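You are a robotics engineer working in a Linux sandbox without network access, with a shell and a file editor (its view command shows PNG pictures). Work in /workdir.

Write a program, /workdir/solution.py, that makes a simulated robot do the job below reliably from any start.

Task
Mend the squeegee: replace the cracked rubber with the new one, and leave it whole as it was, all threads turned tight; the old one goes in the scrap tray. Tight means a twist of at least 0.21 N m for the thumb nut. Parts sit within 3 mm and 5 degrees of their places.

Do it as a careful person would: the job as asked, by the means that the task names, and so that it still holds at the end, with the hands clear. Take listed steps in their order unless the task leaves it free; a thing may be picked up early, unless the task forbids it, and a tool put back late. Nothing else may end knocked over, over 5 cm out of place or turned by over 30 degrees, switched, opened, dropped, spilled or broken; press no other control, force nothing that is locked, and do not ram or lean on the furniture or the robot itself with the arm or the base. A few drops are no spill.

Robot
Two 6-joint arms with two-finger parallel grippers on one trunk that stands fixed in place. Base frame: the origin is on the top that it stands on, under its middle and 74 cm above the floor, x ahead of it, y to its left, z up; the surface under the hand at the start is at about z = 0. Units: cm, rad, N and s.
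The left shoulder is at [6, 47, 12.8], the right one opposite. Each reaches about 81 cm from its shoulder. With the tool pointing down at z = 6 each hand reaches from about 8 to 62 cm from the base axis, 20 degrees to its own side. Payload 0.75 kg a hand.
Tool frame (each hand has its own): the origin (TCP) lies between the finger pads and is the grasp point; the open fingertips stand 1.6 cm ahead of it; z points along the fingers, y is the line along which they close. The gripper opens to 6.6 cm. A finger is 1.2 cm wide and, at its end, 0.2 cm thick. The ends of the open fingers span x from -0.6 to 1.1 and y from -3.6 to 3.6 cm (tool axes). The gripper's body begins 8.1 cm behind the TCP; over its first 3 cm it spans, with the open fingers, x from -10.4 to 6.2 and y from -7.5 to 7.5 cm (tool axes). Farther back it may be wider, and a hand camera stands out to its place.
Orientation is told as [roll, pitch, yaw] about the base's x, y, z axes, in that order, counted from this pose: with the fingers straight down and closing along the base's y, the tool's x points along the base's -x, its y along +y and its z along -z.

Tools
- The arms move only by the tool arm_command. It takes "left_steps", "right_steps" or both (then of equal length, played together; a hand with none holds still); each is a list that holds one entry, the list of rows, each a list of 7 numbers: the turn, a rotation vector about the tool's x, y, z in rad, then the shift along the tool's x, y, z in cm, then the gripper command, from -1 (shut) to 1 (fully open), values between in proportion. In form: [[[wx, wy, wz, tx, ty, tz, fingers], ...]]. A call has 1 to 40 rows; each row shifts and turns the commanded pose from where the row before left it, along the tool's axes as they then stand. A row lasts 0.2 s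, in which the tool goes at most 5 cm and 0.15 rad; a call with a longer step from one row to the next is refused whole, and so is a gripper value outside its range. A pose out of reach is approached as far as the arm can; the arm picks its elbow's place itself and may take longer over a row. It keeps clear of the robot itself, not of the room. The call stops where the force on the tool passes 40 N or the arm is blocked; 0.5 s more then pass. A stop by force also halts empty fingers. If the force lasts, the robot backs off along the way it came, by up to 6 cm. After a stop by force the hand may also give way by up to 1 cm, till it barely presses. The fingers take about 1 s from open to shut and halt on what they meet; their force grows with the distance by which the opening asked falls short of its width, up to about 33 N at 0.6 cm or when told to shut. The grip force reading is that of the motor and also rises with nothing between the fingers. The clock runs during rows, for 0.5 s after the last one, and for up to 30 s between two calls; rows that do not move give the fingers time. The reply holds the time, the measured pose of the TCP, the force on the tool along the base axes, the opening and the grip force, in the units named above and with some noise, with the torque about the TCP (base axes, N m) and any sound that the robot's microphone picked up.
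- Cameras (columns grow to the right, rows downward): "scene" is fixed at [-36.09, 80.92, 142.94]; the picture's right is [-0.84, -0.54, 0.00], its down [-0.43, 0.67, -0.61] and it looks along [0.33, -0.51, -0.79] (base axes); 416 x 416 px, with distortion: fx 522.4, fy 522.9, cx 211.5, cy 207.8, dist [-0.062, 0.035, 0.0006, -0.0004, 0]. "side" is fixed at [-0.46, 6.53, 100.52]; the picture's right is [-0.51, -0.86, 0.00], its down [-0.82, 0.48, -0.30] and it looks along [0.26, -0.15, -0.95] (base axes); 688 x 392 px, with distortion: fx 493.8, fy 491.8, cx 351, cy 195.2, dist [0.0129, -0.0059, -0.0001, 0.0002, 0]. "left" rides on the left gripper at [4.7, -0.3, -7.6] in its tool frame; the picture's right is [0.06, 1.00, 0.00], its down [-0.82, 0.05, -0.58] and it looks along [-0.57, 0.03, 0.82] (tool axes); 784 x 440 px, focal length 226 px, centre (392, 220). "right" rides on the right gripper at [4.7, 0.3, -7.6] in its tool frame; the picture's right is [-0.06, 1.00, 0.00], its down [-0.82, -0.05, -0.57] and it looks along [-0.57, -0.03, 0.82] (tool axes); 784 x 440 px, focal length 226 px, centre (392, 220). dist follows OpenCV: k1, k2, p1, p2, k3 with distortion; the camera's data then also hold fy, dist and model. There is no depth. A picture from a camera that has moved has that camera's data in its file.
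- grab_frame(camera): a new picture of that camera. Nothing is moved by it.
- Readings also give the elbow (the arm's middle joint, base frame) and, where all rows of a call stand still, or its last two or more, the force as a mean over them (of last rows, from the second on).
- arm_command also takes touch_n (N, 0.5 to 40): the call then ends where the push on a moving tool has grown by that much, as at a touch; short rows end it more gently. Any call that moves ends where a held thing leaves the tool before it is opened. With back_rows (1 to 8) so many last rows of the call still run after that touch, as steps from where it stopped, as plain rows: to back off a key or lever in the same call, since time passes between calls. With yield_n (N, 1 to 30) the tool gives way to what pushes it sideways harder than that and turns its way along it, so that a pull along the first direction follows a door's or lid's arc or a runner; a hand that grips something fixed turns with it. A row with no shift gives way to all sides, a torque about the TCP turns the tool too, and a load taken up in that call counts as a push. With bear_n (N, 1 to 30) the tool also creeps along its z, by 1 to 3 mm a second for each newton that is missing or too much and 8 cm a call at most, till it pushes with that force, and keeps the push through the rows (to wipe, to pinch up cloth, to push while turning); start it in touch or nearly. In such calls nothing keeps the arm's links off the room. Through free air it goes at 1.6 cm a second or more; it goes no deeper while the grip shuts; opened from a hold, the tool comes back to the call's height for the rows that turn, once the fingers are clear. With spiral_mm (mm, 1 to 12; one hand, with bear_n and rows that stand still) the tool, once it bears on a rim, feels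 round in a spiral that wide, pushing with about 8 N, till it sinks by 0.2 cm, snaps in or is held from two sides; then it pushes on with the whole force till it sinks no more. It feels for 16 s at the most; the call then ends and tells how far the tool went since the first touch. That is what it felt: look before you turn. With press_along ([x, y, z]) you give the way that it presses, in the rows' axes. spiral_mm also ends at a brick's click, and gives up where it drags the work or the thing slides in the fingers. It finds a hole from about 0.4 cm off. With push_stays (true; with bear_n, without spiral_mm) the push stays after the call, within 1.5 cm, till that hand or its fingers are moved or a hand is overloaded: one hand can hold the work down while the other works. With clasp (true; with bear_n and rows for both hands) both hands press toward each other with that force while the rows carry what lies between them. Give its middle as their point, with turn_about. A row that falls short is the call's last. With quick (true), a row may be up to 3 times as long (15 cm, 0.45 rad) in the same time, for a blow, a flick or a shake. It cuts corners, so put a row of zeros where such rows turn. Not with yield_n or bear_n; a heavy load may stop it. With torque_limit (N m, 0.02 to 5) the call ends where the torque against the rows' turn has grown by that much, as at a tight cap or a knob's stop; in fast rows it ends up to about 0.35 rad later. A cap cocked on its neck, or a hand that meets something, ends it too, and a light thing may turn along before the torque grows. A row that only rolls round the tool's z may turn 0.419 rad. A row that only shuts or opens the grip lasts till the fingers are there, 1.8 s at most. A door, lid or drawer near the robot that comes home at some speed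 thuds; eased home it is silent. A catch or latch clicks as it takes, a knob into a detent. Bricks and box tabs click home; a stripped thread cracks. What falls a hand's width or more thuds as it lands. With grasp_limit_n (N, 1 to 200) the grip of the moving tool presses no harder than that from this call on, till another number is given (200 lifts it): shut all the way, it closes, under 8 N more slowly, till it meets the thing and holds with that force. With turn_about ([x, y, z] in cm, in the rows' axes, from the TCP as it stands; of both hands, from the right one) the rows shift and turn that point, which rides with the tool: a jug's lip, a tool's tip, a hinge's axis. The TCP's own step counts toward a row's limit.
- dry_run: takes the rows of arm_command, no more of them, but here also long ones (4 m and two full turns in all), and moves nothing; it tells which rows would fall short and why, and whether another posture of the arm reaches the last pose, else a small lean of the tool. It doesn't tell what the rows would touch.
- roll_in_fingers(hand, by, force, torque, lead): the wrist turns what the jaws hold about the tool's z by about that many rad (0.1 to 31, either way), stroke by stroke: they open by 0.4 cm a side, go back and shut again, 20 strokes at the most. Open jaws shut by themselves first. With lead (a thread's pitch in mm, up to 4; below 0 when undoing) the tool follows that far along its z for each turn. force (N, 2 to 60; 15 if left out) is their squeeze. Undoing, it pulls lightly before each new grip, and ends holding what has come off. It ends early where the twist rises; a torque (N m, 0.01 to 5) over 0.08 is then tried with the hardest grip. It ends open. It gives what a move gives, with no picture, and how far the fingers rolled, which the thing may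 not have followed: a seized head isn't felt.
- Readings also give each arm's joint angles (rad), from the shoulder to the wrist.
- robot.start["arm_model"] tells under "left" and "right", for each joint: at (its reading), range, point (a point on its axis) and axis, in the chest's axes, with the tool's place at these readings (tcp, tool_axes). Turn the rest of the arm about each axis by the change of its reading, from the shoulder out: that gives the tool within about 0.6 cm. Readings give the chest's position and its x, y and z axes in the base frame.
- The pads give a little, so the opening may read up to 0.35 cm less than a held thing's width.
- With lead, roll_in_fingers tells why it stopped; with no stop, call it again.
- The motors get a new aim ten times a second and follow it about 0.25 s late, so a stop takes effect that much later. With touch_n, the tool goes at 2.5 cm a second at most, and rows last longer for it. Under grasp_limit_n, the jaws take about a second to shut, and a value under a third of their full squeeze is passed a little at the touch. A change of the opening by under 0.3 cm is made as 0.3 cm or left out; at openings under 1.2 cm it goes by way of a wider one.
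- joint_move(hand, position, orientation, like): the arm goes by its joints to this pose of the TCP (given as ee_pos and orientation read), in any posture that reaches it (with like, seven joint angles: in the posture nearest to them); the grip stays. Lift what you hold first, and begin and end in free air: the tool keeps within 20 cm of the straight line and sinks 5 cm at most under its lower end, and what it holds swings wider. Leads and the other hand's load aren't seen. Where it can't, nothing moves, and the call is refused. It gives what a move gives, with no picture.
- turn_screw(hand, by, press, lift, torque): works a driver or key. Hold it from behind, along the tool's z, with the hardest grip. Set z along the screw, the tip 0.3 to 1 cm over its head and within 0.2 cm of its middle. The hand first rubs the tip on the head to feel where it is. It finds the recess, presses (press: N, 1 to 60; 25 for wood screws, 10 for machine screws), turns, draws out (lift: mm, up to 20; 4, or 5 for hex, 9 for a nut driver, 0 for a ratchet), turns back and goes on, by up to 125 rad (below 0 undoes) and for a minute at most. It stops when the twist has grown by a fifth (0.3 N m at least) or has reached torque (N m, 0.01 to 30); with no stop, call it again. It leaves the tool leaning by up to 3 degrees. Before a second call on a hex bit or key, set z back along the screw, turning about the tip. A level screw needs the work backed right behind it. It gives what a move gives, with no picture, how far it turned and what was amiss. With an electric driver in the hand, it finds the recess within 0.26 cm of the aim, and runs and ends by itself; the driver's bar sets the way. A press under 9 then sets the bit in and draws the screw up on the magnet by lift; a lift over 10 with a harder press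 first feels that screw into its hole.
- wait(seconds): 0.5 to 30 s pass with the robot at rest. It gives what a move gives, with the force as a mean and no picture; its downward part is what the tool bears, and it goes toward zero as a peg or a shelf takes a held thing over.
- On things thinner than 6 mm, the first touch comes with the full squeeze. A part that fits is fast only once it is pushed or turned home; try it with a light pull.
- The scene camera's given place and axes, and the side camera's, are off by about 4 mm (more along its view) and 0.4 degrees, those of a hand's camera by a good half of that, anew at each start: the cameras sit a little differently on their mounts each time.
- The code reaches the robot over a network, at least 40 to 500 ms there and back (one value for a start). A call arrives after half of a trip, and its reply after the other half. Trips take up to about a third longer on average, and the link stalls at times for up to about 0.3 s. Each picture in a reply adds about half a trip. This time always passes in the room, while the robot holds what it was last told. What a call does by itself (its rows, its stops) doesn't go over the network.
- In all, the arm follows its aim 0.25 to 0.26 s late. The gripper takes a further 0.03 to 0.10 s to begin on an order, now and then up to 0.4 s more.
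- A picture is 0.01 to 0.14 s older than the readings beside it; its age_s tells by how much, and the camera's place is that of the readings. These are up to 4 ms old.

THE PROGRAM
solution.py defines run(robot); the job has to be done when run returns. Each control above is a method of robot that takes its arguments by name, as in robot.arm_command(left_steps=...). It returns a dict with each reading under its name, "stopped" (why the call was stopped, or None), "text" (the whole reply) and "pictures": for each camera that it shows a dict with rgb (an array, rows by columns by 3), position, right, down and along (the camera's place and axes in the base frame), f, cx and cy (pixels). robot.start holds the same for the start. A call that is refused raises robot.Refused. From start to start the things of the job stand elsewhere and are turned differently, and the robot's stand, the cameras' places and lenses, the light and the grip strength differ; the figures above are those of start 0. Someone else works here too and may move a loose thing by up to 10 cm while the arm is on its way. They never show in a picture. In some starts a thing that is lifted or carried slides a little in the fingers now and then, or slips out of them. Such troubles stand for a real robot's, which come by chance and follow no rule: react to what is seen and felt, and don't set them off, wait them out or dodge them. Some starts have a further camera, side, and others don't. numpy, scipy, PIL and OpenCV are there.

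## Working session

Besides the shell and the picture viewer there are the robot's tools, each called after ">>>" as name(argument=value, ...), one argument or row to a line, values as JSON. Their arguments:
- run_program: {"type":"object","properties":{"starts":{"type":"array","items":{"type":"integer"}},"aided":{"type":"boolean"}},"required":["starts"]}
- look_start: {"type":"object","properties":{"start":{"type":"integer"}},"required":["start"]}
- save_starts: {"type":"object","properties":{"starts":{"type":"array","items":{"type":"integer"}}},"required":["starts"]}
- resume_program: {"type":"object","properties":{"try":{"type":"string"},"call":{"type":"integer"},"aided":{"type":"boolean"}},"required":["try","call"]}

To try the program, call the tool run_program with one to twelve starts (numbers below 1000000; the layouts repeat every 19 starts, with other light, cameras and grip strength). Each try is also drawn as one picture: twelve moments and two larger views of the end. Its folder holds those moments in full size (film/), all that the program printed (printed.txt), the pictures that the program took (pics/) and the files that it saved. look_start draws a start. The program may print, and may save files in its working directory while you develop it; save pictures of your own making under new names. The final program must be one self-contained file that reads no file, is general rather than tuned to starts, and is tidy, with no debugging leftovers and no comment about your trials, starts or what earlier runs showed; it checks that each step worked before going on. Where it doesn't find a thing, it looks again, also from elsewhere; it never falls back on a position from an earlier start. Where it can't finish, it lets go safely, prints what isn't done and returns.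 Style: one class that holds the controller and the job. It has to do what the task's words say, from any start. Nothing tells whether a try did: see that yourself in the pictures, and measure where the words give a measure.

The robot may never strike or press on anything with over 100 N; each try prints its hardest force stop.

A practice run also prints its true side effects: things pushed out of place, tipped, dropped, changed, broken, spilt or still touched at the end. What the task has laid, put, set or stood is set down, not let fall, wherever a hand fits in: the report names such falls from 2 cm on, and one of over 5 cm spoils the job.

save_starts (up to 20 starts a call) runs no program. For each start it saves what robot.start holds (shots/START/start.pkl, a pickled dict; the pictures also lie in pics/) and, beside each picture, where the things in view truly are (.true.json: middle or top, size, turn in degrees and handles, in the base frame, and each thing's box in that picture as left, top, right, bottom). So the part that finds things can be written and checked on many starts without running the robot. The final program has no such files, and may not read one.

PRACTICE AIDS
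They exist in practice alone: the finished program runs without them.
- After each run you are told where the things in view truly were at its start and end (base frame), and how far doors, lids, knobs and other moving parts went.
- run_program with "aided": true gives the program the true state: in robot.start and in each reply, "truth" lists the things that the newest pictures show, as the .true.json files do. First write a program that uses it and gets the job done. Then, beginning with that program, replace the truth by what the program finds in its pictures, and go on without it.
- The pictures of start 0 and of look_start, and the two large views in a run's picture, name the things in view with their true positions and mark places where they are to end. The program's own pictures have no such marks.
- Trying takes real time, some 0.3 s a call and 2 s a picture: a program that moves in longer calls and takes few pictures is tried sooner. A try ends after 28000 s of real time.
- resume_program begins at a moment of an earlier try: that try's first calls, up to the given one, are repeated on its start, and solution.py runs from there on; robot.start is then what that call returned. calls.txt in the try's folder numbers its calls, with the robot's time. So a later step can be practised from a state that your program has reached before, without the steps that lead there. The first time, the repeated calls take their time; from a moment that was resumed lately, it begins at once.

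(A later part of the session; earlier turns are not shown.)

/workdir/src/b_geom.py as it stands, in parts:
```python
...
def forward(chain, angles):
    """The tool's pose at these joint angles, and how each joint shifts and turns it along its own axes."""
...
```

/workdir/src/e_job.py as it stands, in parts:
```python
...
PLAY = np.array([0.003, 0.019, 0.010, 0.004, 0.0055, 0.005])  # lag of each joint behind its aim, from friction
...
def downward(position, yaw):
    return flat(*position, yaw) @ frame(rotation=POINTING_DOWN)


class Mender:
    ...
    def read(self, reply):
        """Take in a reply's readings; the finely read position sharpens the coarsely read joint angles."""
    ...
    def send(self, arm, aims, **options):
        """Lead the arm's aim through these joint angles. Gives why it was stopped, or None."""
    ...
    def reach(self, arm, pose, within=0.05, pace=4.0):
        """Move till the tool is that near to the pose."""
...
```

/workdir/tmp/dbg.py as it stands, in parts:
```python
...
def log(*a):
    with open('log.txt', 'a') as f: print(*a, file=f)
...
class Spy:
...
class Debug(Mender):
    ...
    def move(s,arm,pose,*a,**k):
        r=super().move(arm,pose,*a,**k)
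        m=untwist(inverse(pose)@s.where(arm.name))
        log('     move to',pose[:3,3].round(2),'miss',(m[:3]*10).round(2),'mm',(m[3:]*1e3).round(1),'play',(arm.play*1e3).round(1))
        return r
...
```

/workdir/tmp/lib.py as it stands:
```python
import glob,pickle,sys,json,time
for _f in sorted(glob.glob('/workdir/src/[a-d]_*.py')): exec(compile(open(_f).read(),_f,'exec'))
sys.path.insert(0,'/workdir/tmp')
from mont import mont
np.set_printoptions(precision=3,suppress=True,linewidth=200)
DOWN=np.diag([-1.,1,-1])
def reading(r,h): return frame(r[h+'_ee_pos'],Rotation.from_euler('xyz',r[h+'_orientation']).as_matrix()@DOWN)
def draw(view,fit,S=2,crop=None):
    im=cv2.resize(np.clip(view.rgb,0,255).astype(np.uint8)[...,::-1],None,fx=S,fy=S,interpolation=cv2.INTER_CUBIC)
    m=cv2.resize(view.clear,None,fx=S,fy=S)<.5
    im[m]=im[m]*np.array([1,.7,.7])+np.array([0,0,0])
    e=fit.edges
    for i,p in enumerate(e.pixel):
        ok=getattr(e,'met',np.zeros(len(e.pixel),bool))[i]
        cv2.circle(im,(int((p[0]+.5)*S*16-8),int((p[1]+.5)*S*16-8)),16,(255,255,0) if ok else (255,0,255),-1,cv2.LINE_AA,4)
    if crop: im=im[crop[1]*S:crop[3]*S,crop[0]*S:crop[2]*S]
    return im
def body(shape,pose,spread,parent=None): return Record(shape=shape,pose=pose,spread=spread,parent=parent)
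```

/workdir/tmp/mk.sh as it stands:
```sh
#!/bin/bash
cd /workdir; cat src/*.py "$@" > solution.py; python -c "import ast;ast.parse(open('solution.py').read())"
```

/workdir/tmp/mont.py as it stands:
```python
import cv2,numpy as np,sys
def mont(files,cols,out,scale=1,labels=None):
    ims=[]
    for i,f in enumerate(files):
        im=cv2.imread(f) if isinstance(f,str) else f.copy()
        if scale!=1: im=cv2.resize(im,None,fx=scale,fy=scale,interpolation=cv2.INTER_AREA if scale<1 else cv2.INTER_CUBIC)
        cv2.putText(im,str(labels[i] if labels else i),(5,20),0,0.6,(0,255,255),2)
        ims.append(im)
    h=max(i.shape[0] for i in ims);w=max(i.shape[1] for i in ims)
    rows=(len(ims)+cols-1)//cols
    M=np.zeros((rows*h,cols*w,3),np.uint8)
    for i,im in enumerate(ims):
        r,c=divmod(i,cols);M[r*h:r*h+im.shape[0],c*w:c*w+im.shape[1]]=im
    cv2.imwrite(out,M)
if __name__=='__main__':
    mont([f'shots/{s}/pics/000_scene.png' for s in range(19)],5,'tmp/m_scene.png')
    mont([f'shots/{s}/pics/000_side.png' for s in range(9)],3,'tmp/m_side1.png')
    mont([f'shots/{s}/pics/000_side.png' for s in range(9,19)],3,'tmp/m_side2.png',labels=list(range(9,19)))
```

View /workdir/runs/005_start0/fit006.jpg

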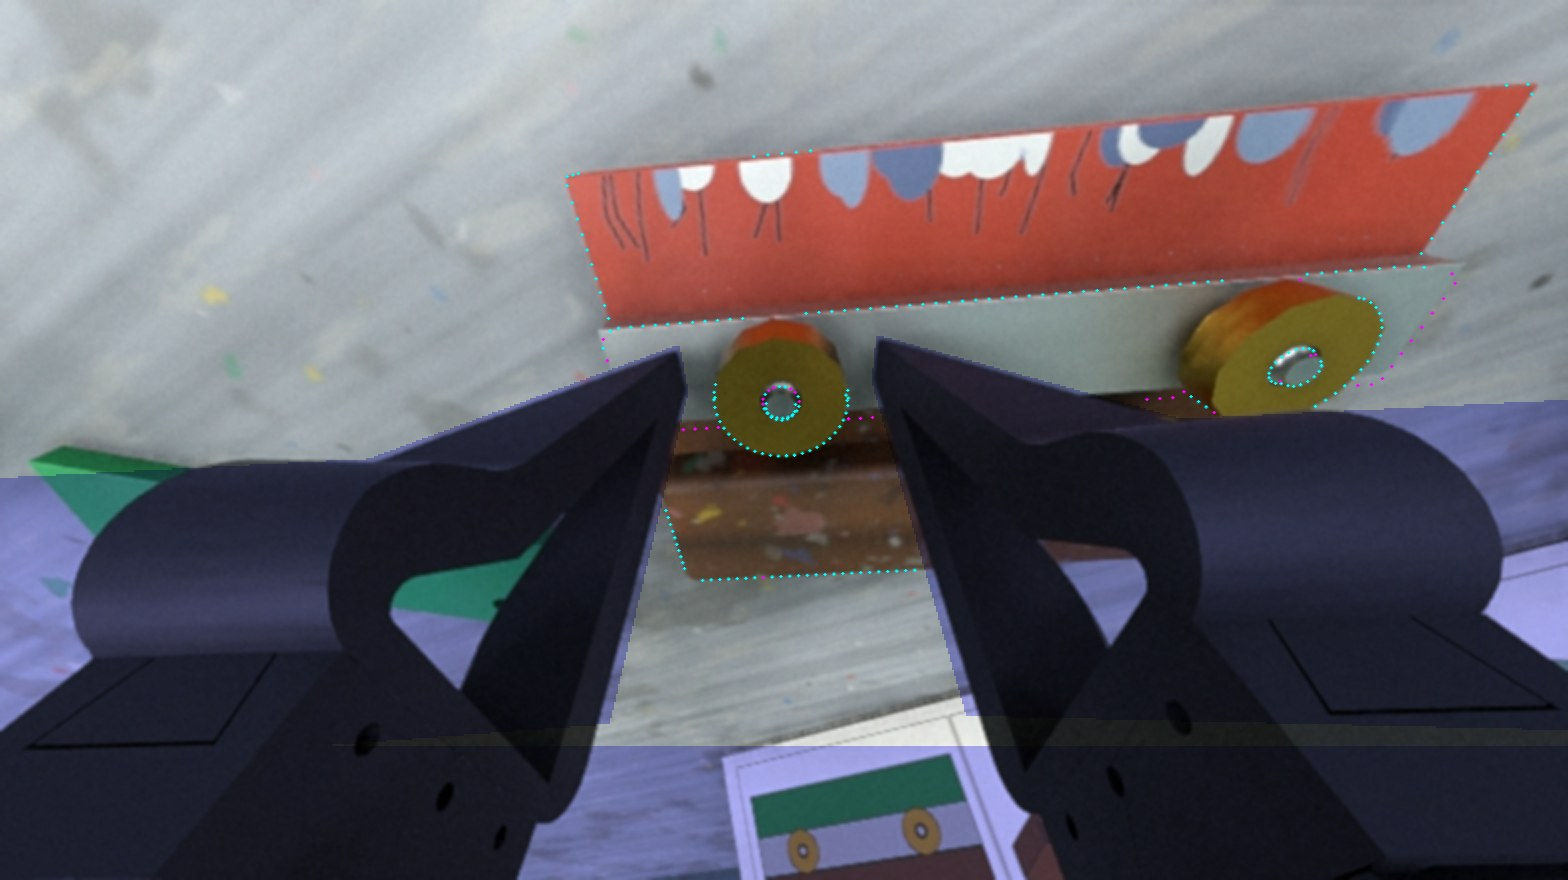

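View /workdir/runs/005_start0/fit009.jpg

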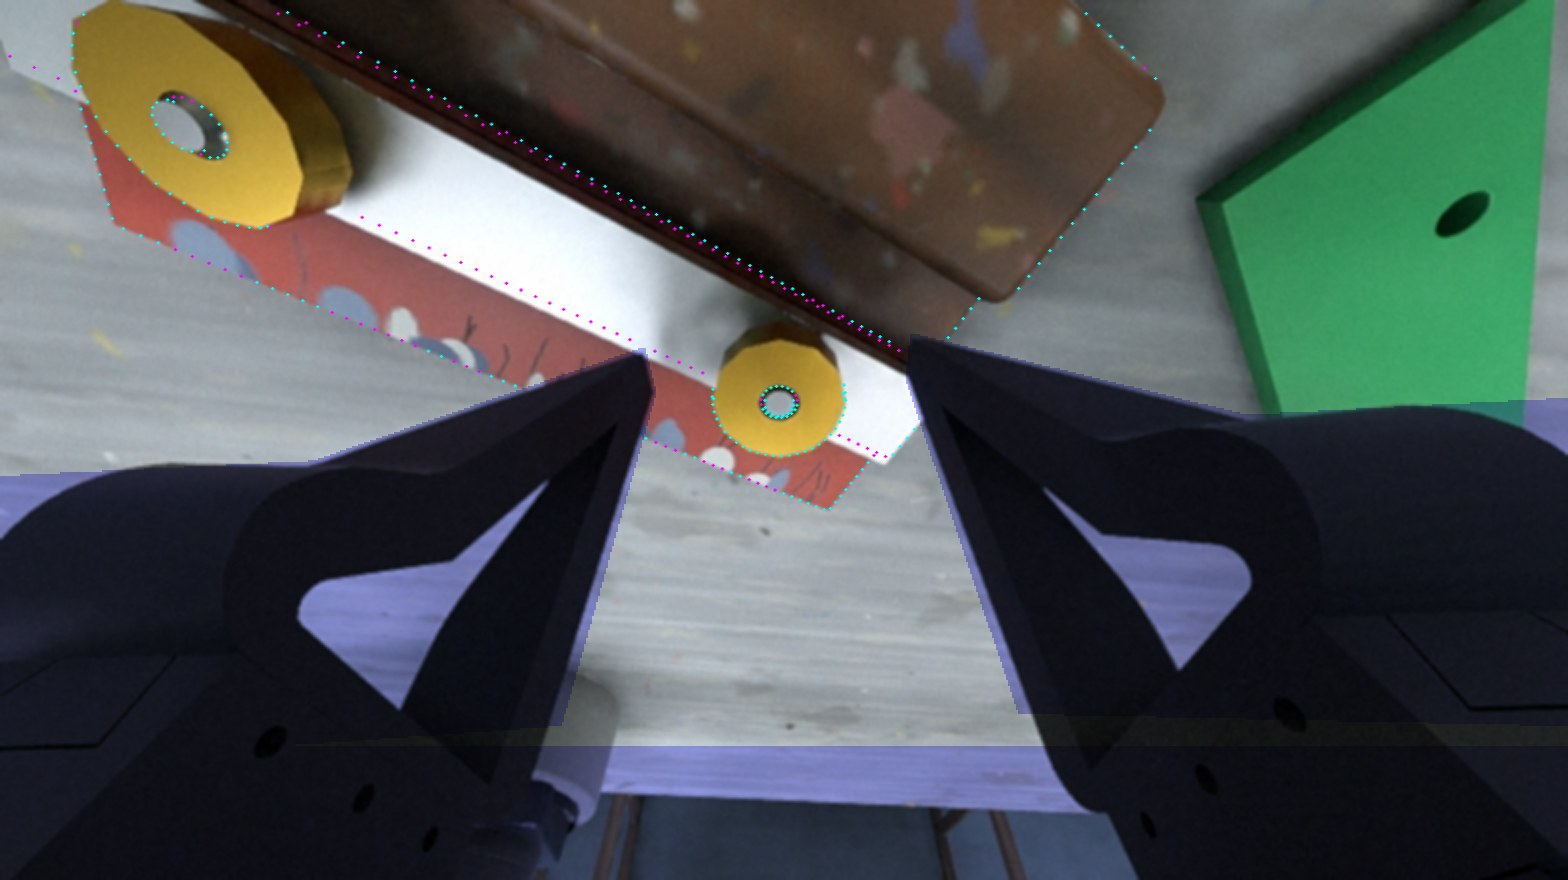

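```bash
cd /workdir/runs/005_start0; ls -la --time-style=full-iso . | head -20; cat calls.txt | tail -14 | cut -c1-200
```

```text
total 16340
drwxr-xr-x  4 agent agent    4096 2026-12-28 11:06:25.664047854 +0000 .
drwxr-xr-x 12 agent agent    4096 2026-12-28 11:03:43.108041913 +0000 ..
-rw-r--r--  1 agent agent     919 1970-01-01 00:00:00.000000000 +0000 calls.txt
drwxr-xr-x  2 agent agent    4096 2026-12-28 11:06:25.656047854 +0000 film
-rw-r--r--  1 agent agent 1079335 1970-01-01 00:00:00.000000000 +0000 film.png
-rw-r--r--  1 agent agent  136106 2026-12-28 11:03:48.712042118 +0000 fit001.jpg
-rw-r--r--  1 agent agent 1425265 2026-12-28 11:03:48.717443627 +0000 fit001.pkl
-rw-r--r--  1 agent agent  133982 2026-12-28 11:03:50.996050791 +0000 fit002.jpg
-rw-r--r--  1 agent agent 1425247 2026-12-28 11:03:50.998972261 +0000 fit002.pkl
-rw-r--r--  1 agent agent  126359 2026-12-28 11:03:58.318629845 +0000 fit003.jpg
-rw-r--r--  1 agent agent 1425247 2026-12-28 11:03:58.321651734 +0000 fit003.pkl
-rw-r--r--  1 agent agent  124577 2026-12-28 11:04:04.936204460 +0000 fit004.jpg
-rw-r--r--  1 agent agent 1425247 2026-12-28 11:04:04.939253010 +0000 fit004.pkl
-rw-r--r--  1 agent agent  126603 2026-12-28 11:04:11.201097817 +0000 fit005.jpg
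-rw-r--r--  1 agent agent 1425247 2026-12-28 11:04:11.204119656 +0000 fit005.pkl
-rw-r--r--  1 agent agent  128944 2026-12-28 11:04:17.109217515 +0000 fit006.jpg
-rw-r--r--  1 agent agent 1425247 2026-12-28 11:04:17.112314724 +0000 fit006.pkl
-rw-r--r--  1 agent agent  126197 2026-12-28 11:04:32.400043715 +0000 fit007.jpg
-rw-r--r--  1 agent agent 1425247 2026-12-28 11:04:32.405561053 +0000 fit007.pkl
29 51.8 s arm_command
30 52.1 s grab_frame
31 64.0 s roll_in_fingers
32 64.3 s grab_frame
33 64.9 s grab_frame
34 90.1 s roll_in_fingers
35 90.4 s grab_frame
36 91.0 s grab_frame
37 125.5 s roll_in_fingers
38 125.8 s grab_frame
39 126.4 s grab_frame
40 174.7 s roll_in_fingers
41 175.0 s grab_frame
42 175.6 s grab_frame
```

```bash
cd /workdir; cat > tmp/x2.py <<'EOF'

def run(robot):
    s=Debug(Spy(robot))
    L,R=s.arms['left'],s.arms['right']
    s.move(L,downward((25,40,26),0))
    s.reach(R,downward((25,-10,12),-0.3),0.3)
    out=[]
    for j in (0,1,2,4,3):
        for k in (0.5,0.8,1.0,1.15,1.3,1.6):
            for sg in (1,-1):
                q0=R.angles.copy(); c=R.aim.copy()
                a=c.copy(); a[j]+=sg*k*PLAY[j]*(1 if j in (1,2) else 1.4)
                s.send(R,[a]*4+[c])
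                out.append((j,(a-c)[j],q0,R.angles.copy(),c))
                log('PULSE',j,round((a-c)[j]*1e3,1),'lag0',round((c-q0)[j]*1e3,1),'dq',((R.angles-q0)*1e3).round(1),'dp',(np.linalg.norm(forward(R.chain,R.angles)[0][:3,3]-forward(R.chain,q0)[0][:3,3])*10).round(2))
    pickle.dump(out,open('pulse.pkl','wb'))
EOF
tmp/mk.sh tmp/dbg.py tmp/x2.py
```

```text
(no output)
```

>>> run_program(
  starts=[0,12],
  aided=true,
)

```text
start 0: the program ran to its end; ended at 122 s after 64 calls; force stops 0; side effects: none; picture: runs/006_start0/film.png
truly, at the start (base frame, cm): squeegee handle middle [28.7, -7.6, 2.2], turned -112.0 degrees; new rubber middle [24.9, -29.3, 0.5], turned -131.0 degrees; clamp strip middle [25.7, -6.5, 2.2], turned -112.0 degrees; thumb nut middle [27.5, -1.8, 3.3], turned -112.0 degrees; thumb nut middle [23.8, -11.1, 3.3], turned -112.0 degrees; cracked rubber middle [24.4, -5.9, 1.4], turned -112.0 degrees; scrap top [32.6, 21.9, 0.4], turned -79.0 degrees; scrap tray middle [32.6, 21.9, 1.3], turned -79.0 degrees; squeegee leaflet middle [54.8, -5.0, 13.3], turned -85.0 degrees
truly, at the end (base frame, cm): squeegee handle middle [28.7, -7.6, 2.2], turned -112.0 degrees; new rubber middle [24.9, -29.3, 0.5], turned -131.0 degrees; clamp strip middle [25.7, -6.5, 2.2], turned -112.0 degrees; thumb nut middle [27.5, -1.8, 3.3], turned -112.0 degrees; thumb nut middle [23.8, -11.1, 3.3], turned -112.0 degrees; cracked rubber middle [24.4, -5.9, 1.4], turned -112.0 degrees; scrap top [32.6, 21.9, 0.4], turned -79.0 degrees; squeegee leaflet middle [54.8, -5.0, 13.3], turned -85.0 degrees; scrap tray middle [32.6, 21.9, 1.3], turned -79.0 degrees

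start 12: the program ran to its end; ended at 109 s after 63 calls; force stops 0; side effects: none; picture: runs/006_start12/film.png
truly, at the start (base frame, cm): squeegee handle middle [35.6, -19.6, 2.2], turned -125.0 degrees; new rubber middle [22.5, -41.4, 0.5], turned -58.0 degrees; clamp strip middle [32.9, -17.8, 2.2], turned -125.0 degrees; thumb nut middle [35.8, -13.7, 3.3], turned -125.0 degrees; thumb nut middle [30.1, -21.9, 3.3], turned -125.0 degrees; cracked rubber middle [31.8, -17.0, 1.4], turned -125.0 degrees; scrap top [29.3, 21.7, 0.4], turned -102.0 degrees; scrap tray middle [29.3, 21.7, 1.3], turned -102.0 degrees; squeegee leaflet middle [61.6, -18.9, 13.3], turned -82.0 degrees
truly, at the end (base frame, cm): squeegee handle middle [35.6, -19.6, 2.2], turned -125.0 degrees; new rubber middle [22.5, -41.4, 0.5], turned -58.0 degrees; clamp strip middle [32.9, -17.8, 2.2], turned -125.0 degrees; thumb nut middle [35.8, -13.7, 3.3], turned -125.0 degrees; thumb nut middle [30.1, -21.9, 3.3], turned -125.0 degrees; cracked rubber middle [31.8, -17.0, 1.4], turned -125.0 degrees; scrap top [29.3, 21.7, 0.4], turned -102.0 degrees; scrap tray middle [29.3, 21.7, 1.3], turned -102.0 degrees; squeegee leaflet middle [61.6, -18.9, 13.3], turned -82.0 degrees
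```

```bash
cd /workdir/runs/; grep PULSE 006_start0/log.txt; echo; grep PULSE 006_start12/log.txt | sed -n 13,36p
```

```text
PULSE 0 2.1 lag0 0.3 dq [ 0.1  0.4 -0.5  0.   1.4 -0. ] dp 0.14
PULSE 0 -2.1 lag0 0.2 dq [-0.9 -0.3  0.1  0.5  0.3  0. ] dp 0.3
PULSE 0 3.4 lag0 1.1 dq [ 1.1 -0.1  0.2 -0.4  0.2  1. ] dp 0.41
PULSE 0 -3.4 lag0 -0.0 dq [-0.4  0.  -0.  -0.2 -0.   0. ] dp 0.22
PULSE 0 4.2 lag0 0.4 dq [-0.6 -0.3  0.   1.7  0.2  0. ] dp 0.14
PULSE 0 -4.2 lag0 1.0 dq [-0.7  0.   0.3  0.6  0.2 -1. ] dp 0.24
PULSE 0 4.8 lag0 1.7 dq [ 5.1 -0.5  0.7 -0.4 -0.2  5. ] dp 2.06
PULSE 0 -4.8 lag0 -3.4 dq [-6.4 -0.3  0.5  0.3 -0.2 -7. ] dp 2.64
PULSE 0 5.5 lag0 3.0 dq [ 3.7 -0.3  0.8  0.3  0.7  3. ] dp 1.65
PULSE 0 -5.5 lag0 -0.7 dq [-3.5  0.1  0.6 -0.2  0.4 -3. ] dp 1.51
PULSE 0 6.7 lag0 2.8 dq [ 4.3 -0.3  0.8 -0.3 -2.8 -2. ] dp 1.78
PULSE 0 -6.7 lag0 -1.5 dq [-7.8  0.2  0.4  3.6  0.2 -0. ] dp 2.56
PULSE 1 9.5 lag0 1.1 dq [ 1.7  0.1  0.2 -0.2  2.1  2. ] dp 0.81
PULSE 1 -9.5 lag0 1.0 dq [ 2.6 -0.9  0.6 -3.2 -1.2  3. ] dp 0.54
PULSE 1 15.2 lag0 1.8 dq [ 0.5  1.1 -0.9  0.2  0.8 -0. ] dp 0.35
PULSE 1 -15.2 lag0 0.7 dq [ 0.  -1.7  1.7  0.  -6.9  2. ] dp 0.92
PULSE 1 19.0 lag0 2.4 dq [ 0.7  3.4 -0.4  3.3  3.5 -2. ] dp 1.71
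PULSE 1 -19.0 lag0 -1.0 dq [ 0.3 -2.6 -0.  -3.8 -3.7 -1. ] dp 1.48
PULSE 1 21.8 lag0 1.6 dq [ 0.5  6.2 -0.3 -1.8  3.7  1. ] dp 2.6
PULSE 1 -21.9 lag0 -4.6 dq [-0.6 -8.  -0.6  1.7  2.5  0. ] dp 3.51
PULSE 1 24.7 lag0 3.4 dq [ 0.1 11.1 -0.1  0.  -0.7 -0. ] dp 4.6
PULSE 1 -24.7 lag0 -7.7 dq [  0.2 -14.4  -0.7   2.1  -1.3  -0. ] dp 6.24
PULSE 1 30.4 lag0 6.7 dq [-0.2 18.5 -0.7  0.9  1.7  2. ] dp 7.51
PULSE 1 -30.4 lag0 -11.8 dq [  0.3 -26.5  -0.5  -0.9  -1.6  -0. ] dp 11.21
PULSE 2 5.0 lag0 5.4 dq [-0.2  1.6 -0.2  0.9  5.   0. ] dp 1.12
PULSE 2 -5.0 lag0 5.6 dq [-0.5 -0.4  1.3 -0.2 -9.3 -0. ] dp 1.51
PULSE 2 8.0 lag0 4.3 dq [-0.4  0.8  5.3  0.7  3.8 -3. ] dp 2.93
PULSE 2 -8.0 lag0 -1.0 dq [ 0.7 -0.1 -3.3 -1.6 -6.2  0. ] dp 2.37
PULSE 2 10.0 lag0 2.3 dq [ 0.4  0.5  3.7 -1.8  7.3  1. ] dp 2.83
PULSE 2 -10.0 lag0 -1.5 dq [-0.3  0.3 -8.4  1.9  0.6 -1. ] dp 3.22
PULSE 2 11.5 lag0 6.9 dq [-0.5  0.7 10.7  0.7 -1.2 -0. ] dp 4.39
PULSE 2 -11.5 lag0 -3.8 dq [ -0.   -0.3 -10.6   1.    0.1   0. ] dp 4.36
PULSE 2 13.0 lag0 6.8 dq [-0.5  0.8  6.8 -0.2 -0.6 -0. ] dp 2.92
PULSE 2 -13.0 lag0 -0.0 dq [ 1.4 -0.2 -8.2 -3.3 -3.3  3. ] dp 3.87
PULSE 2 16.0 lag0 8.2 dq [-0.2  0.8  9.8  1.9  4.4  0. ] dp 4.84
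PULSE 2 -16.0 lag0 -1.6 dq [-0.2  0.3 -9.1 -2.1 -0.9 -0. ] dp 3.74
PULSE 4 3.8 lag0 -1.3 dq [0.5 0.7 4.1 0.2 0.5 2. ] dp 1.97
PULSE 4 -3.8 lag0 -1.8 dq [ 0.1 -0.1  0.2  0.  -1.8 -4. ] dp 0.32
PULSE 4 6.2 lag0 0.0 dq [-0.2  0.1  0.6  1.9  1.  -0. ] dp 0.49
PULSE 4 -6.2 lag0 -0.9 dq [-0.1  0.4 -0.9 -0.   0.6  0. ] dp 0.17
PULSE 4 7.7 lag0 -1.5 dq [-0.4  0.2  0.   0.8 -0.1 -0. ] dp 0.1
PULSE 4 -7.7 lag0 -1.5 dq [-0.1  0.2 -0.6 -0.  -2.  -0. ] dp 0.59
PULSE 4 8.9 lag0 0.6 dq [ 0.6 -0.1  0.5 -2.7  5.4  4. ] dp 1.24
PULSE 4 -8.9 lag0 -4.8 dq [  0.4  -0.3   1.3   2.2 -14.3  -2. ] dp 2.58
PULSE 4 10.0 lag0 9.5 dq [-0.6  0.3  0.4 -0.3 12.1  0. ] dp 2.58
PULSE 4 -10.0 lag0 -2.6 dq [ -1.    0.9  -0.8   0.5 -11.   -0. ] dp 2.44
PULSE 4 12.3 lag0 8.4 dq [-0.2 -0.  -0.  -2.1  9.   0. ] dp 1.84
PULSE 4 -12.3 lag0 -0.6 dq [-0.4 -0.3  0.1  1.8  0.3 -3. ] dp 0.22
PULSE 3 2.8 lag0 -2.1 dq [ 1.6 -0.1  0.2 -0.2  0.2  1. ] dp 0.63
PULSE 3 -2.8 lag0 -1.9 dq [ 0.1  0.3 -0.1  0.  -0.3 -0. ] dp 0.14
PULSE 3 4.5 lag0 -2.0 dq [ 0.7  0.5  0.   0.3 -0.2  2. ] dp 0.41
PULSE 3 -4.5 lag0 -2.3 dq [-0.2  0.1 -0.1 -0.1 -0.1 -0. ] dp 0.1
PULSE 3 5.6 lag0 -2.2 dq [ 0.9  0.1 -0.2 -0.5 -0.2 -0. ] dp 0.28
PULSE 3 -5.6 lag0 -1.7 dq [-0.2  0.3 -0.5 -0.1  0.5  0. ] dp 0.1
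PULSE 3 6.4 lag0 -1.6 dq [ 0.1  0.  -0.1  2.   2.4 -2. ] dp 0.63
PULSE 3 -6.4 lag0 -3.6 dq [-0.7 -0.2 -0.5 -0.3 -0.3 -0. ] dp 0.45
PULSE 3 7.3 lag0 -3.3 dq [ 0.9 -0.1  0.2 -3.5 -2.8  5. ] dp 0.58
PULSE 3 -7.3 lag0 0.2 dq [-0.5  0.5 -0.4  1.8  2.5 -5. ] dp 0.44
PULSE 3 9.0 lag0 -1.5 dq [-0.1 -0.1 -0.1  0.9 -0.  -0. ] dp 0.17
PULSE 3 -9.0 lag0 -2.4 dq [ 0.1  0.2 -0.3 -4.  -1.4 -0. ] dp 0.8

PULSE 1 9.5 lag0 -1.9 dq [ 0.5 -0.2 -0.  -0.7 -0.9 -3. ] dp 0.22
PULSE 1 -9.5 lag0 -1.7 dq [-0.3  0.5 -1.1 -0.1 -1.6  0. ] dp 0.65
PULSE 1 15.2 lag0 -2.2 dq [ 0.2 -0.6  1.2  1.1 -0.3 -0. ] dp 0.42
PULSE 1 -15.2 lag0 -1.6 dq [ 0.   0.1 -0.8  0.  -1.1  0. ] dp 0.49
PULSE 1 19.0 lag0 -1.6 dq [ 0.6  6.7  0.   0.3 -1.2 -0. ] dp 2.82
PULSE 1 -19.0 lag0 -8.3 dq [-0.2 -2.1  0.2 -1.1  0.2  0. ] dp 0.85
PULSE 1 21.8 lag0 -6.2 dq [-0.2 -0.1  0.9 -0.1  0.7  0. ] dp 0.46
PULSE 1 -21.9 lag0 -6.1 dq [-0.2 -2.7  0.1  0.9  1.4 -0. ] dp 1.14
PULSE 1 24.7 lag0 -3.4 dq [ 0.2  8.  -0.1  0.1  3.4  0. ] dp 3.38
PULSE 1 -24.7 lag0 -11.5 dq [  0.5 -11.3  -0.3   0.2  -3.5  -0. ] dp 4.89
PULSE 1 30.4 lag0 -0.1 dq [-0.4 16.4 -0.9 -1.2  1.1 -2. ] dp 6.61
PULSE 1 -30.4 lag0 -16.5 dq [ -0.4 -19.7  -0.3   0.8  -0.9  -0. ] dp 8.31
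PULSE 2 5.0 lag0 2.1 dq [-0.7  0.   6.6  0.6 -5.3 -0. ] dp 2.07
PULSE 2 -5.0 lag0 -4.4 dq [ 0.9  0.2 -2.4 -0.5  1.9 -0. ] dp 0.73
PULSE 2 8.0 lag0 -2.0 dq [ 0.1 -0.1  0.4  0.   2.3  0. ] dp 0.59
PULSE 2 -8.0 lag0 -2.4 dq [-0.8 -0.3 -5.8 -0.4  1.   0. ] dp 2.33
PULSE 2 10.0 lag0 3.3 dq [ 1.3  0.5  4.2 -0.4 -1.9  0. ] dp 1.69
PULSE 2 -10.0 lag0 -0.8 dq [-0.2  0.5 -5.2 -0.1  1.6 -0. ] dp 1.75
PULSE 2 11.5 lag0 4.4 dq [-0.5 -0.3  6.  -0.2  3.8  0. ] dp 2.94
PULSE 2 -11.5 lag0 -1.6 dq [ 0.8  0.  -7.7  0.3 -0.5 -0. ] dp 3.19
PULSE 2 13.0 lag0 6.1 dq [-0.7 -0.2  8.6 -0.3 -1.2 -0. ] dp 3.26
PULSE 2 -13.0 lag0 -2.5 dq [ 0.1  0.3 -6.6  0.  -1.8 -2. ] dp 2.87
PULSE 2 16.0 lag0 4.1 dq [0.6 0.2 5.7 0.3 3.4 0. ] dp 2.86
PULSE 2 -16.0 lag0 -1.5 dq [-0.4 -0.3 -6.5 -0.2 -6.5  0. ] dp 3.72
```

```bash
cd /workdir; cat > tmp/t8.py <<'EOF'
exec(open('/workdir/tmp/lib.py').read())
np.set_printoptions(precision=1,floatmode='fixed',sign=' ')
for s in (0,12):
  for j,a,q0,q1,c in pickle.load(open(f'runs/006_start{s}/pulse.pkl','rb')):
    print(j,f'{a*1e3:6.1f}',' '.join(f'{x:6.1f}' for x in (q1-c)*1e3))
  print()
EOF
python tmp/t8.py | pr -2 -t -w 120
```

```text
0    2.1   -0.2	   0.8	 -8.1	-2.1	3.5   -0.2	    0	 2.1	0.1    2.9   -1.9    1.4    2.1	   0.4
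0   -2.1   -1.1	   0.4	 -7.9	-1.6	3.8   -0.2	    0	-2.1	0.2    2.9   -2.1    1.4    2.0	   0.4
0    3.4    0.0	   0.3	 -7.8	-2.0	4.0    0.8	    0	 3.4	1.9    3.2   -2.6    1.3    1.5	   2.4
0   -3.4   -0.4	   0.3	 -7.8	-2.2	4.0    0.8	    0	-3.4	0.9    3.0   -2.4    0.8    1.7	   2.4
0    4.2   -1.0	   0.0	 -7.7	-0.4	4.2    0.8	    0	 4.2	1.5    2.8   -2.3    1.1    1.9	   2.4
0   -4.2   -1.7	   0.1	 -7.4	 0.2	4.4   -0.2	    0	-4.2	0.5    3.1   -2.2    1.5    1.8	   0.4
0    4.8    3.4	  -0.4	 -6.7	-0.2	4.2    4.8	    0	 4.8	4.1    2.9   -1.8    0.9   -1.2	   2.4
0   -4.8   -3.0	  -0.8	 -6.2	 0.0	4.0   -2.2	    0	-4.8   -2.3    2.1   -0.3    1.2   -1.7	  -2.6
0    5.5    0.7	  -1.1	 -5.4	 0.3	4.7    0.8	    0	 5.5	3.1    2.0   -0.2   -0.1   -2.2	   0.4
0   -5.5   -2.8	  -1.0	 -4.8	 0.1	5.1   -2.2	    0	-5.5   -0.5    1.5    0.2    0.1   -1.5	  -0.6
0    6.7    1.5	  -1.3	 -4.0	-0.2	2.4   -4.2	    0	 6.7	3.7    2.0   -0.5    0.2   -2.3	   2.4
0   -6.7   -6.2	  -1.1	 -3.6	 3.4	2.5   -4.2	    0	-6.7   -1.0    1.9   -1.1    0.8    2.3	   2.4
1    9.5   -4.6	  -1.0	 -3.4	 3.2	4.6   -2.2	    1	 9.5   -0.5    1.7   -1.1    0.1    1.4	  -0.6
1   -9.5   -1.9	  -1.8	 -2.9	 0.1	3.4    0.8	    1	-9.5   -0.7    2.2   -2.2   -0.0   -0.2	  -0.6
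1   15.2   -1.4	  -0.7	 -3.8	 0.3	4.2    0.8	    1	15.2   -0.5    1.6   -1.0    1.1   -0.5	  -0.6
1  -15.2   -1.4	  -2.4	 -2.1	 0.3   -2.6    2.8	    1  -15.2   -0.5    1.6   -1.8    1.1   -1.6	  -0.6
1   19.0   -0.7	   1.0	 -2.5	 3.6	0.8    0.8	    1	19.0	0.1    8.3   -1.7    1.4   -2.9	  -0.6
1  -19.0   -0.4	  -1.6	 -2.5	-0.2   -2.9   -0.2	    1  -19.0   -0.0    6.2   -1.5    0.3   -2.7	  -0.6
1   21.8    0.1	   4.6	 -2.8	-1.9	0.8    0.8	    1	21.8   -0.2    6.1   -0.6    0.2   -1.9	  -0.6
1  -21.9   -0.5	  -3.4	 -3.4	-0.2	3.3    0.8	    1  -21.9   -0.4    3.4   -0.5    1.1   -0.6	  -0.6
1   24.7   -0.4	   7.7	 -3.5	-0.2	2.7    0.8	    1	24.7   -0.3   11.5   -0.7    1.2    2.8	  -0.6
1  -24.7   -0.2	  -6.7	 -4.2	 1.9	1.4    0.8	    1  -24.7	0.2    0.1   -0.9    1.4   -0.7	  -0.6
1   30.4   -0.4	  11.8	 -4.9	 2.8	3.1    2.8	    1	30.4   -0.2   16.5   -1.8    0.2    0.4	  -2.6
1  -30.4   -0.1	 -14.7	 -5.4	 2.0	1.5    2.8	    1  -30.4   -0.6   -3.1   -2.1    1.1   -0.5	  -2.6
2    5.0   -0.3	 -13.2	 -5.6	 2.9	6.6    2.8	    2	 5.0   -1.3   -3.1    4.4    1.6   -5.8	  -2.6
2   -5.0   -0.8	 -13.6	 -4.3	 2.7   -2.7    2.8	    2	-5.0   -0.4   -2.9    2.0    1.1   -3.9	  -2.6
2    8.0   -1.2	 -12.7	  1.0	 3.4	1.1   -0.2	    2	 8.0   -0.3   -2.9    2.4    1.2   -1.6	  -2.6
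2   -8.0   -0.5	 -12.8	 -2.3	 1.8   -5.1   -0.2	    2	-8.0   -1.1   -3.2   -3.3    0.8   -0.6	  -2.6
2   10.0   -0.1	 -12.3	  1.5	-0.0	2.2    0.8	    2	10.0	0.2   -2.8    0.8    0.4   -2.4	  -2.6
2  -10.0   -0.4	 -12.0	 -6.9	 1.9	2.8   -0.2	    2  -10.0	0.1   -2.3   -4.4    0.4   -0.9	  -2.6
2   11.5   -0.9	 -11.3	  3.8	 2.6	1.5   -0.2	    2	11.5   -0.4   -2.6    1.6    0.1    3.0	  -2.6
2  -11.5   -0.9	 -11.6	 -6.8	 3.5	1.7   -0.2	    2  -11.5	0.3   -2.5   -6.1    0.5    2.5	  -2.6
2   13.0   -1.4	 -10.8	  0.0	 3.3	1.1   -0.2	    2	13.0   -0.3   -2.7    2.5    0.2    1.3	  -2.6
2  -13.0   -0.0	 -11.1	 -8.2	 0.0   -2.2    2.8	    2  -13.0   -0.3   -2.4   -4.1    0.2   -0.6	  -4.6
2   16.0   -0.2	 -10.2	  1.6	 1.9	2.2    2.8	    2	16.0	0.3   -2.3    1.5    0.5    2.8	  -4.6
2  -16.0   -0.5	  -9.9	 -7.5	-0.2	1.3    2.8	    2  -16.0   -0.1   -2.6   -5.0    0.3   -3.7	  -4.6
4    3.8    0.0	  -9.2	 -3.3	 0.0	1.8    4.8	    4	 3.8	0.2   -1.9   -5.2    0.4   -0.2	  -4.6
4   -3.8    0.1	  -9.3	 -3.2	 0.1   -0.0    0.8	    4	-3.8	0.3   -1.4   -5.3    0.4   -0.5	  -4.6
4    6.2   -0.1	  -9.3	 -2.6	 2.0	0.9    0.8	    4	 6.2   -0.3   -1.3   -4.0    3.2   -1.0	  -4.6
4   -6.2   -0.2	  -8.9	 -3.5	 1.9	1.5    0.8	    4	-6.2   -0.4   -1.1   -4.0    3.1   -1.2	  -4.6
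4    7.7   -0.6	  -8.7	 -3.4	 2.8	1.5    0.8	    4	 7.7   -0.5   -1.1   -3.7    3.1    1.1	  -4.6
4   -7.7   -0.6	  -8.5	 -4.0	 2.7   -0.6    0.8	    4	-7.7	0.0   -1.5   -3.0    3.3   -5.9	  -4.6
4    8.9   -0.1	  -8.6	 -3.6	-0.0	4.8    4.8	    4	 8.9	0.3   -1.7   -2.5    1.5    4.5	  -4.6
4   -8.9    0.4	  -8.9	 -2.3	 2.2   -9.5    2.8	    4	-8.9	0.1   -1.0   -4.5    1.4    1.5	  -4.6
4   10.0   -0.2	  -8.6	 -1.8	 1.9	2.6    2.8	    4	10.0   -0.4   -1.2   -3.5    3.2    3.3	   0.4
4  -10.0   -1.2	  -7.7	 -2.7	 2.4   -8.4    2.8	    4  -10.0	0.3   -0.8   -3.4   -1.5   -7.5	   0.4
4   12.3   -1.4	  -7.7	 -2.7	 0.3	0.6    2.8	    4	12.3   -0.1   -0.6   -3.0    1.3    4.7	   2.4
4  -12.3   -1.8	  -8.1	 -2.5	 2.1	0.9   -0.2	    4  -12.3	0.6   -1.1   -3.2    0.6   -9.3	   2.4
3    2.8   -0.2	  -8.2	 -2.4	 1.9	1.1    0.8	    3	 2.8	0.0   -0.4   -2.8    3.3   -7.4	   2.4
3   -2.8   -0.1	  -7.9	 -2.5	 2.0	0.8    0.8	    3	-2.8	0.3   -0.7   -1.8   -1.5   -6.5	   2.4
3    4.5    0.6	  -7.4	 -2.5	 2.3	0.6    2.8	    3	 4.5	0.7   -0.6   -2.0    1.6   -3.7	   0.4
3   -4.5    0.4	  -7.3	 -2.6	 2.2	0.5    2.8	    3	-4.5   -0.1   -0.6   -1.6   -1.7   -3.4	   0.4
3    5.6    1.3	  -7.2	 -2.7	 1.7	0.3    2.8	    3	 5.6   -0.1   -0.8   -1.6    5.3   -3.3	   0.4
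3   -5.6    1.1	  -6.9	 -3.2	 1.6	0.8    2.8	    3	-5.6	0.2   -0.1   -2.4    0.4   -0.2	   0.4
3    6.4    1.3	  -6.8	 -3.3	 3.6	3.1    0.8	    3	 6.4	0.5   -0.0   -2.5    0.6   -0.3	   0.4
3   -6.4    0.6	  -7.0	 -3.8	 3.3	2.9    0.8	    3	-6.4   -0.1   -0.2   -3.2   -3.7    1.3	   2.4
3    7.3    1.5	  -7.1	 -3.6	-0.2	0.1    5.8	    3	 7.3   -0.2   -0.2   -2.9    3.2    1.5	  -0.6
3   -7.3    1.0	  -6.7	 -3.9	 1.5	2.6    0.8	    3	-7.3   -0.1   -0.1   -2.7   -3.7   -0.4	  -0.6
3    9.0    0.9	  -6.8	 -4.1	 2.4	2.6    0.8	    3	 9.0   -0.2   -0.6   -2.7    5.2   -0.2	  -0.6
3   -9.0    1.0	  -6.6	 -4.4	-1.5	1.2    0.8	    3	-9.0	0.2   -0.3   -2.5   -3.6   -2.2	  -0.6
							    
```

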